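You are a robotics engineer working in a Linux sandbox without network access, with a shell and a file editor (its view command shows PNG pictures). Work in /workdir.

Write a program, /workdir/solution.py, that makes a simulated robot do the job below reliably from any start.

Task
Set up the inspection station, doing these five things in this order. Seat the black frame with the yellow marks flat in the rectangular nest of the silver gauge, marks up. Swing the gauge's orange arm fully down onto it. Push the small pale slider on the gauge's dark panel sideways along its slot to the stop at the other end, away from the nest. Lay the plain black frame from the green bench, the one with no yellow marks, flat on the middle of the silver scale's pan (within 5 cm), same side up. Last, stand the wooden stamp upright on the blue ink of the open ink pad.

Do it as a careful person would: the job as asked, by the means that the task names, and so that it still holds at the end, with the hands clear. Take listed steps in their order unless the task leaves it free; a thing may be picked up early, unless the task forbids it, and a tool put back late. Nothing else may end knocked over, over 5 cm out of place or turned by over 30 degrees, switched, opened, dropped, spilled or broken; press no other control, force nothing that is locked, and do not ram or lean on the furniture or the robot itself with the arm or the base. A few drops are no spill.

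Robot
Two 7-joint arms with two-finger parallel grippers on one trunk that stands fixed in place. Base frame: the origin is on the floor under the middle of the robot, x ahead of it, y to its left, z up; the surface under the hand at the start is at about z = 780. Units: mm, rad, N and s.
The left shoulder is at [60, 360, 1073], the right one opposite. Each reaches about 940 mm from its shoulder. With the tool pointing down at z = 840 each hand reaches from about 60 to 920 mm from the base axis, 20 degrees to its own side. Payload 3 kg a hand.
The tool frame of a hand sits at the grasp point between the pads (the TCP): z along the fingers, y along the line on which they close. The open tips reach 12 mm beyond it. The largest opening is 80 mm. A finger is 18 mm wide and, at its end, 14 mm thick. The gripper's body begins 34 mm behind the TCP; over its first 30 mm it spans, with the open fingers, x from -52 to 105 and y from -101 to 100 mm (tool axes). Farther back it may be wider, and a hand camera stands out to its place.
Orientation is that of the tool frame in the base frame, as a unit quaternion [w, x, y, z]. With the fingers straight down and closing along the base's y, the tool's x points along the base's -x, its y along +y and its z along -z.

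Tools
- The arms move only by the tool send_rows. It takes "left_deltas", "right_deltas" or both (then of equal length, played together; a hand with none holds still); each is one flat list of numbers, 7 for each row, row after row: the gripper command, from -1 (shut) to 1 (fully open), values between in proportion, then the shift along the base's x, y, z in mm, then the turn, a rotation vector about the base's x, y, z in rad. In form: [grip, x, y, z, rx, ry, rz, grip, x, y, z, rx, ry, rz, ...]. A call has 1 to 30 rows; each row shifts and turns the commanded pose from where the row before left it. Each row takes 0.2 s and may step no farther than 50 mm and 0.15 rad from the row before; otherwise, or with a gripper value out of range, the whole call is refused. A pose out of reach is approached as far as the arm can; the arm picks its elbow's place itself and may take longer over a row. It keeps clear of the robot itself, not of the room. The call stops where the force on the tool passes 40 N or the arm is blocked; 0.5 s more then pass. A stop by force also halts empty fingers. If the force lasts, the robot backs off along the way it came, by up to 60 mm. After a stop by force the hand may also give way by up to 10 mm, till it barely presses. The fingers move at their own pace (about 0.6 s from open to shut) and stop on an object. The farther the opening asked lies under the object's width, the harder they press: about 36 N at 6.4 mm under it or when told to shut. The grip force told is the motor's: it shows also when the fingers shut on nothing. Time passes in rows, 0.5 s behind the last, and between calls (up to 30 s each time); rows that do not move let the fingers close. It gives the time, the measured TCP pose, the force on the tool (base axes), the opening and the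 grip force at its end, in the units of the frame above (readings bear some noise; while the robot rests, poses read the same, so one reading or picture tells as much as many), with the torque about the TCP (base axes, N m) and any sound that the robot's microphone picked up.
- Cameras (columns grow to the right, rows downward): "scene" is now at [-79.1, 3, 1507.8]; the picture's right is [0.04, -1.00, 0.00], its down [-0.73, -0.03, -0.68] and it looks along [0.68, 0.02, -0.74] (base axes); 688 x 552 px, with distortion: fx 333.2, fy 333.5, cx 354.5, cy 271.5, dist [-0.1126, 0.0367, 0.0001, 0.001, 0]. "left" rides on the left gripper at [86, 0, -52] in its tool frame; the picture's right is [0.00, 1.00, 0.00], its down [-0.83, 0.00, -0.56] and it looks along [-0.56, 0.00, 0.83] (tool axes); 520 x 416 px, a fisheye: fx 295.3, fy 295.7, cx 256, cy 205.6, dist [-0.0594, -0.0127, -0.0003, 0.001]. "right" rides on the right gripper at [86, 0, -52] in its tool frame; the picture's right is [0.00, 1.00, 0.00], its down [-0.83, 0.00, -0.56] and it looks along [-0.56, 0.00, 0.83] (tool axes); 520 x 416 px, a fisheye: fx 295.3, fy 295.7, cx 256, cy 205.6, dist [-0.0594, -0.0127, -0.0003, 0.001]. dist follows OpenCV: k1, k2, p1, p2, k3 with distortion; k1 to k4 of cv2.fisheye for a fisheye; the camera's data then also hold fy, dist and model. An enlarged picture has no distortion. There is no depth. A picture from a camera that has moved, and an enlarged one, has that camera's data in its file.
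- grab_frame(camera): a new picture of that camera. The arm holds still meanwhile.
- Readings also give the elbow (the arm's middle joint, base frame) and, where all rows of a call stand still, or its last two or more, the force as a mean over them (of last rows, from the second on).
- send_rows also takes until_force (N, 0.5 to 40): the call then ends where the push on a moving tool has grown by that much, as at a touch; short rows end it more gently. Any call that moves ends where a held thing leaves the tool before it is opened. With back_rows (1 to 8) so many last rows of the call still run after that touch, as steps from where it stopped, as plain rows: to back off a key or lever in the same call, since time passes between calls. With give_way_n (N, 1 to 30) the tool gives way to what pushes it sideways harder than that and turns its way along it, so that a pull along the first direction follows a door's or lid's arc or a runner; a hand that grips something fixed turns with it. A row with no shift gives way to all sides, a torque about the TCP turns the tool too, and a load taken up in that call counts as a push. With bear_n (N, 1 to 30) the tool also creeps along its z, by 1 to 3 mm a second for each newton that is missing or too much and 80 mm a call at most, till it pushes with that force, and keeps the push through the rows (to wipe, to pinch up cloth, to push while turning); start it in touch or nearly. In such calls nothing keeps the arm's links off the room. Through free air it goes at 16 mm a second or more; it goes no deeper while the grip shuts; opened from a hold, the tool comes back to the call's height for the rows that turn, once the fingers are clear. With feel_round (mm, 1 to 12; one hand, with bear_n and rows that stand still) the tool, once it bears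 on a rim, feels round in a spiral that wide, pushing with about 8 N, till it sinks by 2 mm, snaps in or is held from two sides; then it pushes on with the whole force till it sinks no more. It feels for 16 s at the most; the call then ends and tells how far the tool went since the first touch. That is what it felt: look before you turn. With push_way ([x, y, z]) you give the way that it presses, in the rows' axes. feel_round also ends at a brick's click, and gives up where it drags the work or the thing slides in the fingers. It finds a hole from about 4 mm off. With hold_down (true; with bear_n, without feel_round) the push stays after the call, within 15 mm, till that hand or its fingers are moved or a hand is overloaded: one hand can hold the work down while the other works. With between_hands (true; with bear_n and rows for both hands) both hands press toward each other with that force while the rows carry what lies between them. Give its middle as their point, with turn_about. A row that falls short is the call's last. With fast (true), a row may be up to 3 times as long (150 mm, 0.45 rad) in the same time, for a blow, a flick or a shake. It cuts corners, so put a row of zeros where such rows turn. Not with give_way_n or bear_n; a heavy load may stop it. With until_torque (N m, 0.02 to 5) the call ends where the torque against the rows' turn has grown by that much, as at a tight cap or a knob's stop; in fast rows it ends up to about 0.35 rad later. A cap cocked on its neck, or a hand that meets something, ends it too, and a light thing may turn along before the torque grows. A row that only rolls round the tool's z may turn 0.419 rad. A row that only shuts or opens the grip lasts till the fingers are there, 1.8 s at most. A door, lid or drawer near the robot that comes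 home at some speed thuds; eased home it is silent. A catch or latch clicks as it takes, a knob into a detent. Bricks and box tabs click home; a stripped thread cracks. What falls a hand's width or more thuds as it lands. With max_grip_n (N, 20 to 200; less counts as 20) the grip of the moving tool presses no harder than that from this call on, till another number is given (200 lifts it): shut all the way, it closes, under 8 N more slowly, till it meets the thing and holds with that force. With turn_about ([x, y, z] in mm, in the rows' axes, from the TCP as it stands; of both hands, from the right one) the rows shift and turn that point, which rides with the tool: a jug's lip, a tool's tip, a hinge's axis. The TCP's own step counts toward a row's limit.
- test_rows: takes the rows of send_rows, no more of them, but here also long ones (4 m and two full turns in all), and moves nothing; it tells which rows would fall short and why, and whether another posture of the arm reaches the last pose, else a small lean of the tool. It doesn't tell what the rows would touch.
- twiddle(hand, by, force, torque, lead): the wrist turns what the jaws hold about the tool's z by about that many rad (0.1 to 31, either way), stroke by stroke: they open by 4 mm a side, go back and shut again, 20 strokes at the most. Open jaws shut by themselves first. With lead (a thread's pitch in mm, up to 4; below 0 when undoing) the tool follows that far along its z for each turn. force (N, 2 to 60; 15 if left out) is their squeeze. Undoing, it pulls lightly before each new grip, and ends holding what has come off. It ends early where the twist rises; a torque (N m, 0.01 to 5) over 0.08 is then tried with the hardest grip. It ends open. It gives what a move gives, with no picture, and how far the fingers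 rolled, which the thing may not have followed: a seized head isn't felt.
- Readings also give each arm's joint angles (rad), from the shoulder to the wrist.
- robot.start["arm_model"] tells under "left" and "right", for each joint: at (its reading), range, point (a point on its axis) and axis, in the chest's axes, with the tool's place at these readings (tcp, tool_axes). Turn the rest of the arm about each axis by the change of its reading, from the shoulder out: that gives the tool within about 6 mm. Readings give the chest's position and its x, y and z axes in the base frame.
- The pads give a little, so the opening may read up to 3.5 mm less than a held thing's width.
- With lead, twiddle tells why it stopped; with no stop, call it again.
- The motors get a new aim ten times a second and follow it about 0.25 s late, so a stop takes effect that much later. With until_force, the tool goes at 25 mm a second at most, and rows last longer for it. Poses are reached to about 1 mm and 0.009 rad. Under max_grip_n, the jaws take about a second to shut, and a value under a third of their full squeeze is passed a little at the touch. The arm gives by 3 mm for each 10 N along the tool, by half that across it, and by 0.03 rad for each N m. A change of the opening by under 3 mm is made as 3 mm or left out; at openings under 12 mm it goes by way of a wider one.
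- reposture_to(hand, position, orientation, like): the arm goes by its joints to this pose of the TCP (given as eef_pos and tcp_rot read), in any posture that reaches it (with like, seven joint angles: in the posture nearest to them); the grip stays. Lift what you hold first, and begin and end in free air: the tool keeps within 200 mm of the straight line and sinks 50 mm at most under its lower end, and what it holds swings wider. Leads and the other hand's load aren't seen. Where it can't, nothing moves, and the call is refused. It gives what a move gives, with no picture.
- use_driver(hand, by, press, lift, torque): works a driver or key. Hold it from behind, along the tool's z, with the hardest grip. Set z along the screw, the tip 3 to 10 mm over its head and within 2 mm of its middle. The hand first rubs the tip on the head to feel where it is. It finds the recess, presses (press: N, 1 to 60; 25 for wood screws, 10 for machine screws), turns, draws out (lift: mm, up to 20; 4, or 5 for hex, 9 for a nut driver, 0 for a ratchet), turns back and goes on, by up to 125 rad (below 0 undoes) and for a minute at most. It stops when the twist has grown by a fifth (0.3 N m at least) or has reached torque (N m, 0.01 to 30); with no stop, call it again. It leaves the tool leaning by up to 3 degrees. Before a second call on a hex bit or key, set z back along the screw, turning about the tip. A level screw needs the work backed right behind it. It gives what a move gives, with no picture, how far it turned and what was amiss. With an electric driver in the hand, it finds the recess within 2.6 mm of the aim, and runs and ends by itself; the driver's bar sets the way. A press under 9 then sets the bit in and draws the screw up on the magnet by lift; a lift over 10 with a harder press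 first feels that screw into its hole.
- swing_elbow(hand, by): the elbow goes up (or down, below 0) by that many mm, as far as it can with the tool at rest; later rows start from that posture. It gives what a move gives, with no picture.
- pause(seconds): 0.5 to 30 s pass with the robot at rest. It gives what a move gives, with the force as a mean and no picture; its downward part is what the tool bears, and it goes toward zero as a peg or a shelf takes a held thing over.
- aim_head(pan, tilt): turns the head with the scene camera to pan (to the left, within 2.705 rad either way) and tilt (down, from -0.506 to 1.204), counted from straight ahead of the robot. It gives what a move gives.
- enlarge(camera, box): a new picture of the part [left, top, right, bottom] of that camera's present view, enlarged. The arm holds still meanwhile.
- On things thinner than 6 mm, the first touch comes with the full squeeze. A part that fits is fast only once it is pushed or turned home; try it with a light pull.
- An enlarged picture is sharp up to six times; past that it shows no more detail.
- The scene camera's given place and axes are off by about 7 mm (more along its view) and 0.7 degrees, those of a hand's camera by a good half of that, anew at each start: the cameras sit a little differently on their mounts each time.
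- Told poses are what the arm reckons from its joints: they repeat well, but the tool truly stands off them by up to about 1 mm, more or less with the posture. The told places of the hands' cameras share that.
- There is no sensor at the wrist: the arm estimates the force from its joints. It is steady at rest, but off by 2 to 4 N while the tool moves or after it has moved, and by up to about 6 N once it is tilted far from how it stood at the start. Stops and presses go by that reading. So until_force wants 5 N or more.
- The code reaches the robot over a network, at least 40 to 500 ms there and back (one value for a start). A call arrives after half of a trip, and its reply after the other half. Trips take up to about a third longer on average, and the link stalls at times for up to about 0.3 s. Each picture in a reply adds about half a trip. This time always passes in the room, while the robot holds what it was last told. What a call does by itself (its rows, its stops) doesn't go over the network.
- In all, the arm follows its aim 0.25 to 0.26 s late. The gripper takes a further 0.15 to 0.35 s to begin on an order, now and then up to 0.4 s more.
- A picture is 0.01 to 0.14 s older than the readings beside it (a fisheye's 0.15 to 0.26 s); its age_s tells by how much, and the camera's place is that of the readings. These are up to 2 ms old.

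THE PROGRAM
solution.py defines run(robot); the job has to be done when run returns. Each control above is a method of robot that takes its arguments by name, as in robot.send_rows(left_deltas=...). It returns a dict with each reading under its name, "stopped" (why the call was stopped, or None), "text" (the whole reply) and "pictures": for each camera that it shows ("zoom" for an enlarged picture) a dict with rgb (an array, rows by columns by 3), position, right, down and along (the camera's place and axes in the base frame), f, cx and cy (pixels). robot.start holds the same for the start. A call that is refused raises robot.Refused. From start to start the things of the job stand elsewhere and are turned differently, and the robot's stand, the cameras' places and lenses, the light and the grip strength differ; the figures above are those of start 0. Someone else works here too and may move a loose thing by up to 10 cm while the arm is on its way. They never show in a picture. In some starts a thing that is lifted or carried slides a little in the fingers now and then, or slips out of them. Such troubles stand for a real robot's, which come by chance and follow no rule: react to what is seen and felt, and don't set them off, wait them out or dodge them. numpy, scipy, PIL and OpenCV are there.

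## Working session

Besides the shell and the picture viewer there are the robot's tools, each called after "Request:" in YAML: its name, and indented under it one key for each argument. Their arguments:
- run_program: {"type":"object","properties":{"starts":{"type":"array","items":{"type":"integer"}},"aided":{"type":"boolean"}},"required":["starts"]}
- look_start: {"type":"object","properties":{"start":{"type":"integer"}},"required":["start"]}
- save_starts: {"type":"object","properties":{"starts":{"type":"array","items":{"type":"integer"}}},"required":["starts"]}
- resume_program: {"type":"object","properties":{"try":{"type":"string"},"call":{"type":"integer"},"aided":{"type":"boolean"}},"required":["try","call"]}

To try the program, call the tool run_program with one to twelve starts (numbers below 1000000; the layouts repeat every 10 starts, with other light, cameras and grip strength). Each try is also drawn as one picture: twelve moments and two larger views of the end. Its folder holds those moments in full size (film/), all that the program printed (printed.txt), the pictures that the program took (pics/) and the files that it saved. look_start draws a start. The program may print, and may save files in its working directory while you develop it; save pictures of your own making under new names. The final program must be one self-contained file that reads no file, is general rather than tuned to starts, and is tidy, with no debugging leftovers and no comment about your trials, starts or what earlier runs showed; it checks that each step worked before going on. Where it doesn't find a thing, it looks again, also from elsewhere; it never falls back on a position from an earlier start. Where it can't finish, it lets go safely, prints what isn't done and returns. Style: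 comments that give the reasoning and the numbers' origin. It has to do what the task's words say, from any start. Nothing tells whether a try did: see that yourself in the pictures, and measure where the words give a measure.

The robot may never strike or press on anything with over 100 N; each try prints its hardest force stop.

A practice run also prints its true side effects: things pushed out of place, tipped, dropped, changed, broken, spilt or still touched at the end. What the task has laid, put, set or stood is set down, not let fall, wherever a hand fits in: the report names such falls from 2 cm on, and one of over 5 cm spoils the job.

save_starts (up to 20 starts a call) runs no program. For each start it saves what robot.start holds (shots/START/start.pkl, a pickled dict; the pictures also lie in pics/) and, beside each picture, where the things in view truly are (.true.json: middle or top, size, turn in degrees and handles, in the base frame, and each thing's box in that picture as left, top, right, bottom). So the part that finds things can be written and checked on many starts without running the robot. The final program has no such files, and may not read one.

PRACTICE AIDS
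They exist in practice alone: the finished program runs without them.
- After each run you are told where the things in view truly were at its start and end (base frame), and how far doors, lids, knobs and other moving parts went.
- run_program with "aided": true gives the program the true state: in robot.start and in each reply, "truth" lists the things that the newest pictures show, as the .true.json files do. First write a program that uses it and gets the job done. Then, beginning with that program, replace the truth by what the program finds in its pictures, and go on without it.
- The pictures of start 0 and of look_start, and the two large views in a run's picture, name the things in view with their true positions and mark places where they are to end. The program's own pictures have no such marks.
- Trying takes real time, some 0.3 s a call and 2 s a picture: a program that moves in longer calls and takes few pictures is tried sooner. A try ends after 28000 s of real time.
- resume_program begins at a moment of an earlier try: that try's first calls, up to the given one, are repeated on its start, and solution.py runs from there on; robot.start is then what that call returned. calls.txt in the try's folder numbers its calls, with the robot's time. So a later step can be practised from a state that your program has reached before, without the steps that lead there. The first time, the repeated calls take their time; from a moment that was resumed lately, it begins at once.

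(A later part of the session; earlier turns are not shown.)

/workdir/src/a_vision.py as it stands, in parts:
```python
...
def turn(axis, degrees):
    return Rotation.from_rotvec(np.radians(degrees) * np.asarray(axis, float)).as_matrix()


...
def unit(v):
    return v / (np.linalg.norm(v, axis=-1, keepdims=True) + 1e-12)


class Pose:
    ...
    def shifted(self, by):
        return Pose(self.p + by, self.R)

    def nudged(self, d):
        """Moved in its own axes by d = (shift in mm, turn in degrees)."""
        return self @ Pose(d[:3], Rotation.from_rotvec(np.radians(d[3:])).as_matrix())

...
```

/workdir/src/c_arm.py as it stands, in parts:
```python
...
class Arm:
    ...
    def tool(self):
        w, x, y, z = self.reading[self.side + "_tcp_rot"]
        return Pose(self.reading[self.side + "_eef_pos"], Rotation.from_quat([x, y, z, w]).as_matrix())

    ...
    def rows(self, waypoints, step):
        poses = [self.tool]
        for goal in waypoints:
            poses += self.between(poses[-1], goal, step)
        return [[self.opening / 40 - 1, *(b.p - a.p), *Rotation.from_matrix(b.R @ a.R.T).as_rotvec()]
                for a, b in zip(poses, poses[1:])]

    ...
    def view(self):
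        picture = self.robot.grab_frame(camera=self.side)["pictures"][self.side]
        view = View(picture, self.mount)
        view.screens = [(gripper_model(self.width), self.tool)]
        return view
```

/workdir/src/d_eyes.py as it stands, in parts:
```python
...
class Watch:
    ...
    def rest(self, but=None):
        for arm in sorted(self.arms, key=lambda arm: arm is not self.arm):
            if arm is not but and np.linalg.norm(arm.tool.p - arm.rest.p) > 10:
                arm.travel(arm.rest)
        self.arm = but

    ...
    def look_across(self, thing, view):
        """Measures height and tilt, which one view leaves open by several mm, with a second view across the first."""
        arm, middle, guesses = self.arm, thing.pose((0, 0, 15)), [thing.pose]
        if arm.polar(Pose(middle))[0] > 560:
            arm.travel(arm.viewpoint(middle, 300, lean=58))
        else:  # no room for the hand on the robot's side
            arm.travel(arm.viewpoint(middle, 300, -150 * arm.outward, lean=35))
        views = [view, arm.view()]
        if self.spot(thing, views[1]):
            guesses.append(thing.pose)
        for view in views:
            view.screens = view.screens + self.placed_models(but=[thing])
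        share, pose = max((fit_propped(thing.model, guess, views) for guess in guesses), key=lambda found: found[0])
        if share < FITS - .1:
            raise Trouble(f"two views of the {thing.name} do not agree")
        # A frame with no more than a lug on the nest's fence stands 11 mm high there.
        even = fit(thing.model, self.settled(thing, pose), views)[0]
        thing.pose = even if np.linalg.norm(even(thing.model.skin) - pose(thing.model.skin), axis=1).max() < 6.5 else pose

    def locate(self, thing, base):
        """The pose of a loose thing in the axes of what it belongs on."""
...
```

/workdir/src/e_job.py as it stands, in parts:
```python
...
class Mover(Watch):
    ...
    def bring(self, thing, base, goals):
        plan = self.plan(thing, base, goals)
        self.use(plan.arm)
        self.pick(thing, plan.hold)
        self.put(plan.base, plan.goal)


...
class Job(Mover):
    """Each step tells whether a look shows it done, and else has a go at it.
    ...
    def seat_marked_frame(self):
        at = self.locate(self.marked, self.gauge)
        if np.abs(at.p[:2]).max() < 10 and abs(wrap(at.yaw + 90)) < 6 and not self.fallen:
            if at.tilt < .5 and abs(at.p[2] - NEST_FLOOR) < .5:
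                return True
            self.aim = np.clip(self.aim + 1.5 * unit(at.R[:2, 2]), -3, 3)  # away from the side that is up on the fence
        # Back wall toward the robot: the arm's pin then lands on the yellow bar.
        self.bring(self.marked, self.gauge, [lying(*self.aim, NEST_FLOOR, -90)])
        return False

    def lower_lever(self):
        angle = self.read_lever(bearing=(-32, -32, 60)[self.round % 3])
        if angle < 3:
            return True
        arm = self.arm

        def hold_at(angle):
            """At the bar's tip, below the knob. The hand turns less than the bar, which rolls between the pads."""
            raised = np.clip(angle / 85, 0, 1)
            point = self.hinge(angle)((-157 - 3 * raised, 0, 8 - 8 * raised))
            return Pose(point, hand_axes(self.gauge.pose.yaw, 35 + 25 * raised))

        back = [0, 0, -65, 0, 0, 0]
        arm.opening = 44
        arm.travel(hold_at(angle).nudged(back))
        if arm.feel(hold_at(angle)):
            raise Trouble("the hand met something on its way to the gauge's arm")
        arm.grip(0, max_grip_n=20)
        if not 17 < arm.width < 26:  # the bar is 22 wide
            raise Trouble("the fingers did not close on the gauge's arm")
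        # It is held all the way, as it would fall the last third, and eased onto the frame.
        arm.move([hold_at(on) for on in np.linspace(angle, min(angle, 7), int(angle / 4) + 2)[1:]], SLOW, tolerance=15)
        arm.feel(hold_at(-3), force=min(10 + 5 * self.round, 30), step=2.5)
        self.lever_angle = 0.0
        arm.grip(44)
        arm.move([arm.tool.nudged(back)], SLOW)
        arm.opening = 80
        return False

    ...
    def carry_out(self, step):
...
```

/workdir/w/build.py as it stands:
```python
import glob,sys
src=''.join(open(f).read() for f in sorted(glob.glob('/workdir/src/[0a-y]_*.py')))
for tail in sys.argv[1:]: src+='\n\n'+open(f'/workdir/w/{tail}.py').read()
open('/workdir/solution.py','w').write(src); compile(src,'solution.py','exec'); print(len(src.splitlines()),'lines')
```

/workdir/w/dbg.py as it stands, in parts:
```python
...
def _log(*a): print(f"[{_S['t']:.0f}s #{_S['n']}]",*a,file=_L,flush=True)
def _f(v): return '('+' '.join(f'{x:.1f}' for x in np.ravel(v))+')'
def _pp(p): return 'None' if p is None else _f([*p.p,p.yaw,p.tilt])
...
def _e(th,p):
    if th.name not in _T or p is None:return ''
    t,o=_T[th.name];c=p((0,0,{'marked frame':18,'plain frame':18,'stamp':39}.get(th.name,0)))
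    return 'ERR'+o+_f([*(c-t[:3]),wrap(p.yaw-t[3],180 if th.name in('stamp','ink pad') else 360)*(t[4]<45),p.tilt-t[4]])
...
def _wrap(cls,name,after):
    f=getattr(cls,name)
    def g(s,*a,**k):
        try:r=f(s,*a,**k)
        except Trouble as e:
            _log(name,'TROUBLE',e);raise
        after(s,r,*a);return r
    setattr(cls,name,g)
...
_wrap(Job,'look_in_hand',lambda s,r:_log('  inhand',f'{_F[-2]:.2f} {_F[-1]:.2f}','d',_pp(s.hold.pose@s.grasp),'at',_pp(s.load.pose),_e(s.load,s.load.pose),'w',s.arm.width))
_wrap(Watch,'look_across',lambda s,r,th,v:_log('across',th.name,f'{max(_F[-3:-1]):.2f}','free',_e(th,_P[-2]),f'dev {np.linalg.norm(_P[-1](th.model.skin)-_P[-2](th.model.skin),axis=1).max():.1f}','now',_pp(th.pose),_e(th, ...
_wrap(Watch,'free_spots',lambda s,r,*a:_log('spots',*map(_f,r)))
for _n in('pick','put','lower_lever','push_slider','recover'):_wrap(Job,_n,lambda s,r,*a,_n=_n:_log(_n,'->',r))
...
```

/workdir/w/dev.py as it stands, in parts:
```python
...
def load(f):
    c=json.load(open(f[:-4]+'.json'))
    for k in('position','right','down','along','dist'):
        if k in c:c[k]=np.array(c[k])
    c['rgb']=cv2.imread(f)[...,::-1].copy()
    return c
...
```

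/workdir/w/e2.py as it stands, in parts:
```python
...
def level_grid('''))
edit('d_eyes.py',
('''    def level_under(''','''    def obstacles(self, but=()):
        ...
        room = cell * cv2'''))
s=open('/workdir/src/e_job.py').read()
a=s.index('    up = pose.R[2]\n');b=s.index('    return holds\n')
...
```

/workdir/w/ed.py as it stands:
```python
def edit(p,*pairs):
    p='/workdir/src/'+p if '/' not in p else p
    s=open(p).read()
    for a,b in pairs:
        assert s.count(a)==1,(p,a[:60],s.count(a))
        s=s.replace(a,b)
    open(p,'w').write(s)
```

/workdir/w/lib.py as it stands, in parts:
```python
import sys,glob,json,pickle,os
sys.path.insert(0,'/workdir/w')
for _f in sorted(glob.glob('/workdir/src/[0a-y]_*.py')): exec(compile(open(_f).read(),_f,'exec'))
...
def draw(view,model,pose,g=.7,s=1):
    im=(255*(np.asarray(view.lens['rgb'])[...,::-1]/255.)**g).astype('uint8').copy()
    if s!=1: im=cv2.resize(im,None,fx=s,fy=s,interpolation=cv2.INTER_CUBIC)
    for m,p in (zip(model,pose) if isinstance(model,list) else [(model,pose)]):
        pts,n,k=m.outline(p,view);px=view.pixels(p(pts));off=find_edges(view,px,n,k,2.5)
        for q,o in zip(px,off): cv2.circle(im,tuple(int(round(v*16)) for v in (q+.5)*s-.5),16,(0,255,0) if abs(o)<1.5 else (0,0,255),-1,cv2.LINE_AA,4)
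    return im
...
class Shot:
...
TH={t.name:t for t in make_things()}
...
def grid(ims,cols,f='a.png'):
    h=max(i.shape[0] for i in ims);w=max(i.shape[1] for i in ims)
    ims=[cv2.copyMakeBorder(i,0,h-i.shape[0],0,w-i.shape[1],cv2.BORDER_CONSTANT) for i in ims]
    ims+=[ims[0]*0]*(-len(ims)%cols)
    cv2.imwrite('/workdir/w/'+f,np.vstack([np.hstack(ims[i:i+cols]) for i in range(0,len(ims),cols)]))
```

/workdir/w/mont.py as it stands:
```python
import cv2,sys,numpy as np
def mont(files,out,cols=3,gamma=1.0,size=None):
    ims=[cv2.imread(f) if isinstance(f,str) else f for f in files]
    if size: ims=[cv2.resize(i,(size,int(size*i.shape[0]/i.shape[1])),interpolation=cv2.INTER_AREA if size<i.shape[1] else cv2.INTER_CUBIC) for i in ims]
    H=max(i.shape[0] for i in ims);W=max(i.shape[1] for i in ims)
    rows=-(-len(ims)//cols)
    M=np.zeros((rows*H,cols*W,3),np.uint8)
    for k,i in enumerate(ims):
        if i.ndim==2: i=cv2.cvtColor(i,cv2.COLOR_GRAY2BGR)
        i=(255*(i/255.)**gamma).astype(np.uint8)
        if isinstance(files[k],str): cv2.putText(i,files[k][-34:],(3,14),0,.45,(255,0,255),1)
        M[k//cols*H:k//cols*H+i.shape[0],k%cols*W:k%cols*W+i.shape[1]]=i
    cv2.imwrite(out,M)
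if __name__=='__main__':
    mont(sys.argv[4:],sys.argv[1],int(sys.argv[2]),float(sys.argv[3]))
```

```bash
cd /workdir && python3 - <<'E'
import sys;sys.path.insert(0,'/workdir/w')
from ed import edit
s=open('w/dbg.py').read()
a=s.index("_wrap(Watch,'look_across'");b=s.index("_wrap(Watch,'free_spots'")
s=s[:a]+"""_wrap(Watch,'look_across',lambda s,r,th,v:_log('across',th.name,f'{_best()[0]:.2f}','free',_e(th,_best()[1]),f'dev {np.linalg.norm(_P[-1](th.model.skin)-_best()[1](th.model.skin),axis=1).max():.1f}','now',_pp(th.pose),_e(th,th.pose)))
_fp=fit_propped;_Q=[]
def fit_propped(m,p,v):
    r=_fp(m,p,v);_Q.append(r+(len(v),_S['n']));return r
def _best(): return max((q for q in _Q if q[2:]==(2,_S['n'])),key=lambda q:q[0])
"""+s[b:]
open('w/dbg.py','w').write(s)
E
grep -E "calib|inhand|rows|measure (gauge|marked)" runs/013_start19/log.txt | sed -E 's/stopped in row [0-9]+ \(\w+ hand\): //; s/the force on.*tool got/TOUCH/' | cut -c1-150 | sed -n '1,15p'; cat > w/t16.py <<'E'
from lib import *
run='013_start19';d=glob.glob(f'/workdir/runs/*{run}')[0]
ns=[int(f[-7:-4]) for f in sorted(glob.glob(d+'/v*.pkl'))];ns=[n for n in ns if 9<n<=15];print(ns)
S=[Shot(run,n) for n in ns];m=Shot(run,17);ims=[]
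for s in S:
    s.view.camera=s.view.told.nudged(m.mount);ims.append(draw(s.view,TH['gauge'].model,m.poses['gauge']))
grid(ims,3)
E
python3 w/t16.py
```

```text
[45s #15] calib right (2.2 -0.5 2.0 0.5 0.1 0.1) ERR(2.4 0.9 0.0 0.0 0.0)
[52s #17]   measure gauge 0.93 (787.4 -107.2 780.0 0.1 0.0) ERR(2.4 0.8 0.0 0.1 0.0)
[52s #17]   measure gauge 0.93 (787.4 -107.2 780.0 0.1 0.0) ERR(2.4 0.8 0.0 0.1 0.0)
[56s #19]   measure marked frame 0.92 (554.6 -166.2 780.0 1.0 0.0) ERR(1.6 -0.2 0.0 0.0 0.0)
[56s #19]   measure marked frame 0.92 (554.6 -166.2 780.0 1.0 0.0) ERR(1.6 -0.2 0.0 0.0 0.0)
[71s #25]   rows right {'until_force': 8} None [561.0, -240.2, 808.8] F [-0.2, 0.7, 2.2] w 23.9 {}
[73s #26]   rows right {'max_grip_n': 200} None [561.0, -240.0, 808.9] F [-1.6, 1.4, 1.6] w 2.5 {}
[75s #28]   inhand 0.86 0.85 d (1.3 -0.7 -0.1 -0.2 0.4) at (553.6 -167.7 804.5 1.0 0.1) ERR(1.6 -0.7 0.5 -0.0 0.1) w 2.5
[84s #31]   inhand 0.82 0.82 d (1.3 -0.7 -0.1 -0.2 0.4) at (787.4 -106.5 850.5 -89.5 0.2) ERR(0.4 0.6 0.5 -0.5 0.2) w 2.5
[86s #33]   inhand 0.80 0.80 d (1.3 -0.7 -0.1 -0.2 0.4) at (787.5 -106.6 813.1 -89.5 0.2) ERR(0.5 0.5 0.1 0.5 0.2) w 2.5
[89s #35]   rows right {'until_force': 8} TOUCH [715.0, -113.3, 821.0] F [-0.2, 0.7, 1.1] w 2.5 {}
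[100s #40]   measure gauge 0.93 (787.2 -107.5 780.0 0.1 0.0) ERR(2.2 0.5 0.0 0.1 0.0)
[100s #40]   measure gauge 0.93 (787.2 -107.5 780.0 0.1 0.0) ERR(2.2 0.5 0.0 0.1 0.0)
[103s #42]   measure marked frame 0.81 (790.8 -107.3 792.0 -90.1 0.0) ERR(2.8 -0.3 0.0 -0.1 0.0)
[103s #42]   measure marked frame 0.81 (790.8 -107.3 792.0 -90.1 0.0) ERR(2.8 -0.3 0.0 -0.1 0.0)
[10, 12, 15]
```

View /workdir/w/a.png

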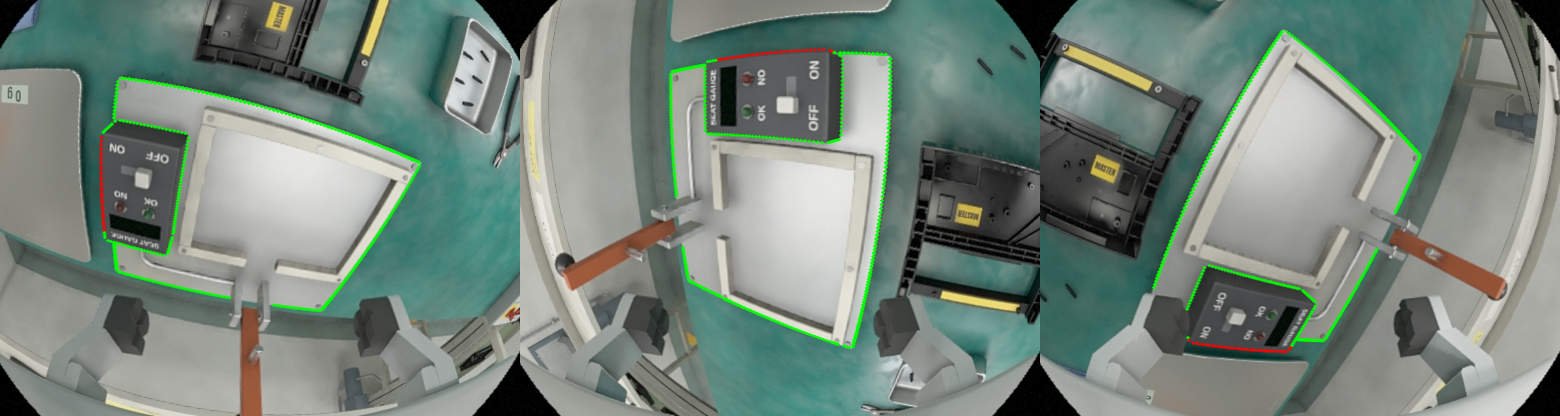

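```bash
cd /workdir && cat > w/bias.py <<'E'
_put=Job.put;_B=[np.zeros(3)]
def _p(s,base,goal): return _put(s,base,goal.shifted(_B[0]) if base is s.gauge else goal)
Job.put=_p
def _dev(robot):
    job=Job(robot);rng=np.random.default_rng(int(abs(robot.start['left_eef_pos'][0]*10))+SEED)
    job.carry_out(job.look_round);job.locate(job.marked,job.gauge);home=job.marked.pose;a0=rng.choice([0,0,45])
    for cycle in range(4):
        _B[0]=turn(Z,a0+90*cycle)@X*rng.uniform(4.5,6)*(1.3 if a0 else 1);job.aim=np.zeros(2)
        ok=job.carry_out(job.seat_marked_frame);_log('DEV RESULT',_f(_B[0][:2]),ok,job.round,_f(_T['marked frame'][0][2::2]))
        if not ok or cycle==3:break
        def out():
            job.locate(job.marked,job.gauge);job.bring(job.marked,job.bench,[home]);return True
        job.carry_out(out)
    job.rest()
_run=_dev
SEED=0
E
python3 w/build.py dbg bias
```

```text
1397 lines
```

Request:
run_program:
  starts: [10,13,16,17]
  aided: true

```text
start 10: the program ran to its end; ended at 665 s after 330 calls; force stops 0; side effects: none; picture: runs/014_start10/film.png
truly, at the start (base frame, mm): yellow-marked master frame middle [565.0, 70.0, 798.0], turned 162.0 degrees; gauge nest top [785.0, 92.0, 792.0], turned -90.0 degrees; gauge arm middle [922.0, 85.0, 935.0], turned to 85.0 degrees (shut 0.0, open 108.0); gauge switch middle [760.0, -62.0, 833.0], slid to 0.0 (shut 0.0, open 18.0); plastic frame middle [332.0, -229.0, 798.0], turned -39.0 degrees; kitchen scale pan top [838.0, -270.0, 798.0], turned -90.0 degrees; rubber stamp middle [260.0, -40.0, 819.0], turned 94.0 degrees; ink pad top [253.0, 65.0, 794.0], turned 7.0 degrees; blue wiping cloth middle [565.0, -320.0, 783.0], its own corners [[501.0, -263.0, 781.0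], [500.0, -269.0, 783.0], [503.0, -269.0, 784.0], [506.0, -264.0, 786.0]], 27% lying open; plastic offcut middle [500.0, -169.0, 783.0], turned -87.0 degrees; plastic offcut middle [549.0, -145.0, 783.0], turned -23.0 degrees; plastic offcut middle [510.0, -109.0, 783.0], turned -63.0 degrees; plastic offcut middle [587.0, 251.0, 787.0], turned -69.0 degrees; plastic offcut middle [569.0, 223.0, 787.0], turned -83.0 degrees; plastic offcut middle [589.0, -119.0, 783.0], turned -39.0 degrees; count key middle [487.0, -509.0, 824.0], slid to -0.0 (shut 0.0, open 5.0)
truly, at the end (base frame, mm): yellow-marked master frame middle [784.0, 89.0, 810.0], turned -90.0 degrees; gauge nest top [785.0, 92.0, 792.0], turned -90.0 degrees; gauge arm middle [922.0, 85.0, 935.0], turned to 85.0 degrees (shut 0.0, open 108.0); gauge switch middle [760.0, -62.0, 833.0], slid to 0.0 (shut 0.0, open 18.0); plastic frame middle [332.0, -229.0, 798.0], turned -39.0 degrees; kitchen scale pan top [838.0, -270.0, 798.0], turned -90.0 degrees; rubber stamp middle [260.0, -40.0, 819.0], turned 94.0 degrees; ink pad top [253.0, 65.0, 794.0], turned 7.0 degrees; count key middle [487.0, -509.0, 824.0], slid to -0.0 (shut 0.0, open 5.0); zero key middle [487.0, -534.0, 824.0], slid to -0.0 (shut 0.0, open 5.0); hand brush middle [520.0, -810.0, 919.0], turned -87.0 degrees; black nipper handle middle [556.0, 393.0, 785.0], turned to 20.0 degrees (shut 0.0, open 20.0)
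truly, parts that move: gauge arm turns from 0 (shut) to 108 (open) degrees: 85 at the start, 85 to 85 on the way, 85 at the end; gauge switch slides from 0 (shut) to 18 (open) mm: 0 at the start, 0 to 0 on the way, 0 at the end; count key slides from 0 (shut) to 5 (open) mm: -0 at the start, -0 to -0 on the way, -0 at the end; kitchen scale tare button slides from 0 (shut) to 2 (open) mm: -0 at the start, -0 to -0 on the way, -0 at the end; black nipper handle turns from 0 (shut) to 20 (open) degrees: 20 at the start, 20 to 20 on the way, 20 at the end; zero key slides from 0 (shut) to 5 (open) mm: -0 at the start, -0 to -0 on the way, -0 at the end

start 13: the program ran to its end; ended at 757 s after 345 calls; force stops 0; side effects: none; picture: runs/014_start13/film.png
truly, at the start (base frame, mm): yellow-marked master frame middle [456.0, -184.0, 798.0], turned 9.0 degrees; gauge nest top [785.0, -108.0, 792.0], turned -90.0 degrees; gauge arm middle [922.0, -115.0, 935.0], turned to 85.0 degrees (shut 0.0, open 108.0); gauge switch middle [760.0, -262.0, 833.0], slid to 0.0 (shut 0.0, open 18.0); plastic frame middle [376.0, -503.0, 798.0], turned -5.0 degrees; kitchen scale pan top [838.0, -470.0, 798.0], turned -90.0 degrees; rubber stamp middle [282.0, -218.0, 819.0], turned 44.0 degrees; ink pad top [293.0, 87.0, 794.0], turned -62.0 degrees; plastic offcut middle [500.0, -369.0, 783.0], turned -87.0 degrees; plastic offcut middle [510.0, -309.0, 783.0], turned -63.0 degrees; blue wiping cloth middle [565.0, -520.0, 783.0], its own corners [[501.0, -463.0, 781.0], [500.0, -469.0, 783.0], [503.0, -469.0, 784.0], [506.0, -464.0, 786.0]], 27% lying open; kitchen scale tare button middle [707.0, -544.0, 799.0], slid to -0.0 (shut 0.0, open 2.0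); count key middle [487.0, -709.0, 824.0], slid to -0.0 (shut 0.0, open 5.0); offcut tin middle [550.0, 35.0, 797.0], turned -87.0 degrees; plastic offcut middle [551.0, 51.0, 787.0], turned -85.0 degrees; plastic offcut middle [587.0, 51.0, 787.0], turned -69.0 degrees
truly, at the end (base frame, mm): yellow-marked master frame middle [786.0, -110.0, 810.0], turned -90.0 degrees; gauge nest top [785.0, -108.0, 792.0], turned -90.0 degrees; gauge arm middle [922.0, -115.0, 935.0], turned to 85.0 degrees (shut 0.0, open 108.0); gauge switch middle [760.0, -262.0, 833.0], slid to 0.0 (shut 0.0, open 18.0); plastic frame middle [376.0, -503.0, 798.0], turned -5.0 degrees; kitchen scale pan top [838.0, -470.0, 798.0], turned -90.0 degrees; rubber stamp middle [282.0, -218.0, 819.0], turned 44.0 degrees; ink pad top [293.0, 87.0, 794.0], turned -62.0 degrees; stretch film roll middle [580.0, 760.0, 905.0], turned -90.0 degrees; count key middle [487.0, -709.0, 824.0], slid to -0.0 (shut 0.0, open 5.0); blue wiping cloth middle [565.0, -520.0, 783.0], its own corners [[501.0, -463.0, 781.0], [500.0, -469.0, 783.0], [503.0, -469.0, 784.0], [506.0, -464.0, 786.0]], 27% lying open; zero key middle [487.0, -734.0, 824.0], slid to -0.0 (shut 0.0, open 5.0); plastic offcut middle [500.0, -369.0, 783.0], turned -87.0 degrees
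truly, parts that move: gauge arm turns from 0 (shut) to 108 (open) degrees: 85 at the start, 85 to 85 on the way, 85 at the end; gauge switch slides from 0 (shut) to 18 (open) mm: 0 at the start, 0 to 0 on the way, 0 at the end; kitchen scale tare button slides from 0 (shut) to 2 (open) mm: -0 at the start, -0 to -0 on the way, -0 at the end; count key slides from 0 (shut) to 5 (open) mm: -0 at the start, -0 to -0 on the way, -0 at the end; zero key slides from 0 (shut) to 5 (open) mm: -0 at the start, -0 to -0 on the way, -0 at the end; top drawer slides from 0 (shut) to 380 (open) mm: 0 at the start, 0 to 0 on the way, 0 at the end; middle drawer slides from 0 (shut) to 380 (open) mm: 0 at the start, 0 to 0 on the way, 0 at the end; black nipper handle turns from 0 (shut) to 20 (open) degrees: 20 at the start, 20 to 20 on the way, 20 at the end

start 16: the program ran to its end; ended at 1025 s after 463 calls; force stops 0; side effects: none; picture: runs/014_start16/film.png
truly, at the start (base frame, mm): yellow-marked master frame middle [436.0, 61.0, 798.0], turned 91.0 degrees; gauge nest top [785.0, 92.0, 792.0], turned -90.0 degrees; gauge arm middle [922.0, 85.0, 935.0], turned to 85.0 degrees (shut 0.0, open 108.0); gauge switch middle [760.0, -62.0, 833.0], slid to 0.0 (shut 0.0, open 18.0); plastic frame middle [295.0, -274.0, 798.0], turned 55.0 degrees; kitchen scale pan top [838.0, -270.0, 798.0], turned -90.0 degrees; rubber stamp middle [345.0, 211.0, 819.0], turned -118.0 degrees; ink pad top [374.0, 393.0, 794.0], turned 98.0 degrees; plastic offcut middle [515.0, 251.0, 787.0], turned -102.0 degrees; offcut tin middle [550.0, 235.0, 797.0], turned -87.0 degrees; sprue nippers middle [563.0, 351.0, 785.0], turned 6.0 degrees; black nipper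 handle middle [556.0, 393.0, 785.0], turned to 20.0 degrees (shut 0.0, open 20.0); plastic offcut middle [500.0, -169.0, 783.0], turned -87.0 degrees; blue wiping cloth middle [565.0, -320.0, 783.0], its own corners [[501.0, -263.0, 781.0], [500.0, -269.0, 783.0], [503.0, -269.0, 784.0], [506.0, -264.0, 786.0]], 27% lying open; ink pad middle [338.0, 388.0, 788.0], turned 98.0 degrees; plastic offcut middle [510.0, -109.0, 783.0], turned -63.0 degrees
truly, at the end (base frame, mm): yellow-marked master frame middle [784.0, 91.0, 810.0], turned -90.0 degrees; gauge nest top [785.0, 92.0, 792.0], turned -90.0 degrees; gauge arm middle [922.0, 85.0, 935.0], turned to 85.0 degrees (shut 0.0, open 108.0); gauge switch middle [760.0, -62.0, 833.0], slid to 0.0 (shut 0.0, open 18.0); plastic frame middle [295.0, -274.0, 798.0], turned 55.0 degrees; kitchen scale pan top [838.0, -270.0, 798.0], turned -90.0 degrees; rubber stamp middle [345.0, 211.0, 819.0], turned -118.0 degrees; ink pad top [374.0, 393.0, 794.0], turned 98.0 degrees; count key middle [487.0, -509.0, 824.0], slid to -0.0 (shut 0.0, open 5.0); hand brush middle [520.0, -810.0, 919.0], turned -87.0 degrees; black nipper handle middle [556.0, 393.0, 785.0], turned to 20.0 degrees (shut 0.0, open 20.0); ink pad middle [338.0, 388.0, 788.0], turned 98.0 degrees
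truly, parts that move: gauge arm turns from 0 (shut) to 108 (open) degrees: 85 at the start, 85 to 85 on the way, 85 at the end; gauge switch slides from 0 (shut) to 18 (open) mm: 0 at the start, 0 to 0 on the way, 0 at the end; black nipper handle turns from 0 (shut) to 20 (open) degrees: 20 at the start, 20 to 20 on the way, 20 at the end; count key slides from 0 (shut) to 5 (open) mm: -0 at the start, -0 to -0 on the way, -0 at the end; zero key slides from 0 (shut) to 5 (open) mm: -0 at the start, -0 to -0 on the way, -0 at the end
Trouble: the marked frame may have moved.
Trouble: the left hand lost its hold.
Trouble: the left hand lost its hold.
Trouble: the left hand lost its hold.

start 17: the program ran to its end; ended at 751 s after 342 calls; force stops 0; side effects: none; picture: runs/014_start17/film.png
truly, at the start (base frame, mm): yellow-marked master frame middle [415.0, -296.0, 798.0], turned -92.0 degrees; gauge nest top [785.0, -158.0, 792.0], turned -90.0 degrees; gauge arm middle [922.0, -165.0, 935.0], turned to 85.0 degrees (shut 0.0, open 108.0); gauge switch middle [760.0, -312.0, 833.0], slid to 0.0 (shut 0.0, open 18.0); plastic frame middle [395.0, -535.0, 798.0], turned -179.0 degrees; kitchen scale pan top [838.0, -520.0, 798.0], turned -90.0 degrees; rubber stamp middle [270.0, -202.0, 819.0], turned 49.0 degrees; ink pad top [387.0, -76.0, 794.0], turned -13.0 degrees; offcut tin middle [550.0, -15.0, 797.0], turned -87.0 degrees; plastic offcut middle [500.0, -419.0, 783.0], turned -87.0 degrees; sprue nippers middle [563.0, 102.0, 785.0], turned 6.0 degrees; ink pad middle [395.0, -41.0, 788.0], turned -13.0 degrees; plastic offcut middle [510.0, -359.0, 783.0], turned -63.0 degrees; plastic offcut middle [549.0, -395.0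, 783.0], turned -23.0 degrees; black nipper handle middle [556.0, 143.0, 785.0], turned to 20.0 degrees (shut 0.0, open 20.0); blue wiping cloth middle [565.0, -570.0, 783.0], its own corners [[501.0, -513.0, 781.0], [500.0, -519.0, 783.0], [503.0, -519.0, 784.0], [506.0, -514.0, 786.0]], 27% lying open
truly, at the end (base frame, mm): yellow-marked master frame middle [785.0, -159.0, 810.0], turned -90.0 degrees; gauge nest top [785.0, -158.0, 792.0], turned -90.0 degrees; gauge arm middle [922.0, -165.0, 935.0], turned to 85.0 degrees (shut 0.0, open 108.0); gauge switch middle [760.0, -312.0, 833.0], slid to 0.0 (shut 0.0, open 18.0); plastic frame middle [395.0, -535.0, 798.0], turned -179.0 degrees; kitchen scale pan top [838.0, -520.0, 798.0], turned -90.0 degrees; rubber stamp middle [270.0, -202.0, 819.0], turned 49.0 degrees; ink pad top [387.0, -76.0, 794.0], turned -13.0 degrees; stretch film roll middle [580.0, 710.0, 905.0], turned -90.0 degrees; plastic offcut middle [500.0, -419.0, 783.0], turned -87.0 degrees; blue wiping cloth middle [565.0, -570.0, 783.0], its own corners [[501.0, -513.0, 781.0], [500.0, -519.0, 783.0], [503.0, -519.0, 784.0], [506.0, -514.0, 786.0]], 27% lying open; plastic offcut middle [549.0, -395.0, 783.0], turned -23.0 degrees; emergency stop knob middle [748.0, 575.0, 860.0], slid to 0.0 (shut 0.0, open 7.0); plastic offcut middle [510.0, -359.0, 783.0], turned -63.0 degrees
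truly, parts that move: gauge arm turns from 0 (shut) to 108 (open) degrees: 85 at the start, 85 to 85 on the way, 85 at the end; gauge switch slides from 0 (shut) to 18 (open) mm: 0 at the start, 0 to 0 on the way, 0 at the end; black nipper handle turns from 0 (shut) to 20 (open) degrees: 20 at the start, 20 to 20 on the way, 20 at the end; emergency stop knob slides from 0 (shut) to 7 (open) mm: 0 at the start, 0 to 0 on the way, 0 at the end; top drawer slides from 0 (shut) to 380 (open) mm: 0 at the start, 0 to 0 on the way, 0 at the end
```

```bash
cd /workdir && for s in 10 13 16 17; do echo == $s; grep -E "DEV|across|left the tool" runs/014_start$s/log.txt | sed -E 's/^\[[0-9]+s /[/; s/across marked frame//; s/now \([^)]*\)//; s/free ERR\([^)]*\)//; s/ +rows.*left the tool/SLIP/; s/F \[.*//' | awk '{printf "%s ;", $0} /DEV/{print ""}' | sed -E 's/ERR\(([^ ]+) ([^ ]+) ([^ ]+) ([^ ]+) ([^)]+)\)/z\3,t\5/g; s/ +/ /g' | cut -c1-420; done
```

```text
== 10
[#22] 0.94 dev 1.9 z0.0,t0.0 ;[#53] 0.90 dev 24.7 z-0.8,t-0.5 ;[#86] 0.89 dev 1.5 z0.0,t0.0 ;[#86] DEV RESULT (4.9 0.0) True 2 (810.0 0.0) ;
[#94] 0.91 dev 1.8 z0.0,t0.0 ;[#144] 0.90 dev 9.1 z-1.3,t-0.0 ;[#170] 0.85 dev 9.7 z-0.0,t0.0 ;[#196] 0.89 dev 1.4 z0.0,t0.0 ;[#196] DEV RESULT (0.0 5.4) True 3 (810.0 0.0) ;
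[#204] 0.90 dev 1.6 z0.0,t0.0 ;[#266] 0.89 dev 1.4 z0.0,t0.0 ;[#266] DEV RESULT (-4.7 0.0) True 1 (810.0 0.0) ;
[#274] 0.90 dev 1.7 z0.0,t0.0 ;[#328] 0.93 dev 2.1 z0.0,t0.0 ;[#328] DEV RESULT (-0.0 -5.8) True 1 (810.0 0.0) ;
== 13
[#49] 0.80 dev 20.2 z1.1,t-0.4 ;[#75] 0.87 dev 19.8 z1.6,t-1.0 ;[#101] 0.82 dev 4.5 z0.0,t0.0 ;[#101] DEV RESULT (5.6 0.0) True 3 (810.0 0.0) ;
[#109] 0.83 dev 5.9 z0.0,t0.0 ;[#159] 0.86 dev 11.2 z0.4,t-0.2 ;[#185] 0.85 dev 14.3 z0.8,t-0.3 ;[#211] 0.88 dev 3.4 z0.0,t0.0 ;[#211] DEV RESULT (0.0 5.1) True 3 (810.0 0.0) ;
[#219] 0.86 dev 3.1 z0.0,t0.0 ;[#281] 0.77 dev 5.4 z0.0,t0.0 ;[#281] DEV RESULT (-5.8 0.0) True 1 (810.0 0.0) ;
[#289] 0.76 dev 4.6 z0.0,t0.0 ;[#343] 0.94 dev 2.6 z0.0,t0.0 ;[#343] DEV RESULT (-0.0 -5.4) True 1 (810.0 0.0) ;
== 16
[#45]SLIP; the commanded pose is now the measured one [578.3, 146.3, 869.3] ;[#57] 0.86 dev 40.1 z-0.6,t0.0 ;[#83] 0.90 dev 26.6 z0.7,t-0.7 ;[#109] 0.90 dev 26.5 z0.5,t-0.5 ;[#135] 0.91 dev 26.2 z0.6,t-0.8 ;[#161] 0.90 dev 1.1 z0.0,t0.0 ;[#161] DEV RESULT (5.7 0.0) True 6 (810.0 0.0) ;
[#169] 0.91 dev 1.3 z0.0,t0.0 ;[#219] 0.83 dev 12.2 z0.4,t0.2 ;[#245] 0.82 dev 10.9 z-0.4,t-0.0 ;[#271] 0.91 dev 1.2 z0.0,t0.0 ;[#271] DEV RESULT (0.0 5.7) True 3 (810.0 0.0) ;
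[#279] 0.90 dev 0.9 z0.0,t0.0 ;[#313]SLIP; the commanded pose is now the measured one [555.4, 107.8, 869.3] ;[#358] 0.89 dev 0.4 z0.0,t0.0 ;[#358] DEV RESULT (-5.0 0.0) True 2 (810.0 0.0) ;
[#366] 0.89 dev 0.6 z0.0,t0.0 ;[#398]SLIP; the commanded pose is now the measured one [508.8, 43.8, 833.0] ;[#431] 0.78 dev 15.8 z-0.5,t-0.6 ;[#461] 0.91 dev 0.5 z0.0,t0.0 ;[#461] DEV RESULT (-0.0 -5.0) True 3 (810.0 0.0) ;
== 17
[#48] 0.75 dev 20.6 z1.5,t-0.8 ;[#74] 0.85 dev 18.6 z1.8,t-0.2 ;[#104] 0.83 dev 11.3 z0.7,t-0.2 ;[#130] 0.93 dev 2.1 z0.0,t0.0 ;[#130] DEV RESULT (5.7 0.0) True 4 (810.0 0.0) ;
[#138] 0.93 dev 2.6 z0.0,t0.0 ;[#186] 0.86 dev 11.3 z0.6,t-0.1 ;[#212] 0.89 dev 2.6 z0.0,t0.0 ;[#212] DEV RESULT (0.0 5.0) True 2 (810.0 0.0) ;
[#220] 0.86 dev 3.7 z0.0,t0.0 ;[#280] 0.84 dev 2.4 z0.0,t0.0 ;[#280] DEV RESULT (-5.0 0.0) True 1 (810.0 0.0) ;
[#288] 0.84 dev 2.3 z0.0,t0.0 ;[#340] 0.92 dev 2.4 z0.0,t0.0 ;[#340] DEV RESULT (-0.0 -5.5) True 1 (810.0 0.0) ;
```

```bash
cd /workdir && grep -h "across" runs/014_start*/log.txt | sed -E 's/.*free ERR\(([^)]*)\) dev (\S+) now \(([^)]*)\).*/\2 \1 \3/' | awk '{ if ($11<0.05) printf "%s(z%s t%s) ", $1,$4,$6; else t=t sprintf("%s(z%.0f t%s) ",$1,$9-792,$11)} END{print "\nTILTED", t}'; sed -n '1,/#53\]/p' runs/014_start10/log.txt | grep -E "rows|inhand" | tail -4 | sed -E 's/stopped in row [0-9]+ \(\w+ hand\): //; s/the force on.*tool got/TOUCH/' | cut -c1-170
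```

```text
1.9(z-0.7 t0.6) 1.5(z-0.8 t0.3) 1.8(z-1.0 t0.3) 1.4(z-0.7 t0.2) 1.6(z-0.8 t0.3) 1.4(z-0.5 t0.4) 1.7(z-0.8 t0.3) 2.1(z-1.0 t0.5) 4.5(z1.8 t1.1) 5.9(z2.3 t1.4) 3.4(z1.5 t1.3) 3.1(z1.5 t1.1) 5.4(z2.2 t1.1) 4.6(z1.5 t1.2) 2.6(z1.2 t0.5) 1.1(z0.2 t0.5) 1.3(z0.3 t0.5) 1.2(z0.4 t0.4) 0.9(z0.3 t0.3) 0.4(z0.1 t0.1) 0.6(z-0.2 t0.2) 0.5(z-0.0 t0.2) 2.1(z1.1 t0.5) 2.6(z1.3 t0.5) 2.6(z1.3 t0.8) 3.7(z1.8 t1.1) 2.4(z1.0 t0.6) 2.3(z0.9 t0.6) 2.4(z1.1 t0.5) 
TILTED 24.7(z6 t5.5) 9.1(z4 t3.0) 9.7(z4 t3.0) 20.2(z8 t5.6) 19.8(z9 t5.0) 11.2(z5 t2.8) 14.3(z5 t2.7) 40.1(z8 t12.0) 26.6(z8 t5.3) 26.5(z8 t5.5) 26.2(z8 t5.2) 12.2(z5 t3.2) 10.9(z5 t3.0) 15.8(z6 t4.4) 20.6(z9 t5.2) 18.6(z9 t4.8) 11.3(z6 t2.8) 11.3(z6 t2.9) 
[93s #36]   inhand 0.91 0.91 d (0.3 0.3 -0.2 -0.3 0.1) at (565.2 69.6 804.5 161.8 0.1) ERR(0.2 -0.4 0.5 -0.2 0.1) w 2.6
[103s #39]   inhand 0.91 0.91 d (0.3 0.3 -0.2 -0.3 0.1) at (790.2 91.9 840.1 -90.7 0.2) ERR(0.1 -0.1 0.1 -0.7 0.2) w 2.6
[105s #41]   inhand 0.92 0.92 d (0.3 0.3 -0.2 -0.3 0.1) at (790.0 91.8 814.4 -90.7 0.2) ERR(-0.1 -0.2 0.4 -0.7 0.2) w 2.6
[108s #43]   rows left {'until_force': 8} TOUCH [716.8, 84.6, 823.0] F [-0.5, 1.6, 4.2] w 2.9 {}
```

```bash
cd /workdir && python3 - <<'E'
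import sys;sys.path.insert(0,'/workdir/w')
from ed import edit
edit('d_eyes.py',("# A frame with no more than a lug on the nest's fence stands 11 mm high there.","# The fit errs by up to 6 mm at a corner; a frame with no more than a lug on the nest's fence stands 9 high there."),
("axis=1).max() < 6.5 else pose","axis=1).max() < 7.5 else pose"))
edit('e_job.py',("np.clip(self.aim + 1.5 * unit(at.R[:2, 2]), -3, 3)","np.clip(self.aim + 2.5 * unit(at.R[:2, 2]), -4, 4)"),
("30), step=2.5)","30), step=1.5)"))
E
cat > w/dropf.py <<'E'
_send=Arm.send;_drops=Counter();_rng=[]
def _s(s,rows,**o):
    J=_J
    if not _rng:_rng.append(np.random.default_rng(int(abs(J.robot.start['left_eef_pos'][0]*10))+SEED))
    if J.load and not o and len(rows)>7 and _drops[J.load.name]<2:
        _drops[J.load.name]+=1
        k=int(_rng[0].integers(1,len(rows)));rows=[list(r) for r in rows[:k+3]]
        s.opening=J.hold.width+14
        for r in rows[k:]:r[0]=s.opening/40-1
        _send(s,rows);s.slipped=True;_log('DEV drop',J.load.name,_f(s.tool.p))
        return 'the held thing left the tool'
    return _send(s,rows,**o)
Arm.send=_s
SEED=0
E
python3 w/build.py dbg dropf
```

```text
1395 lines
```

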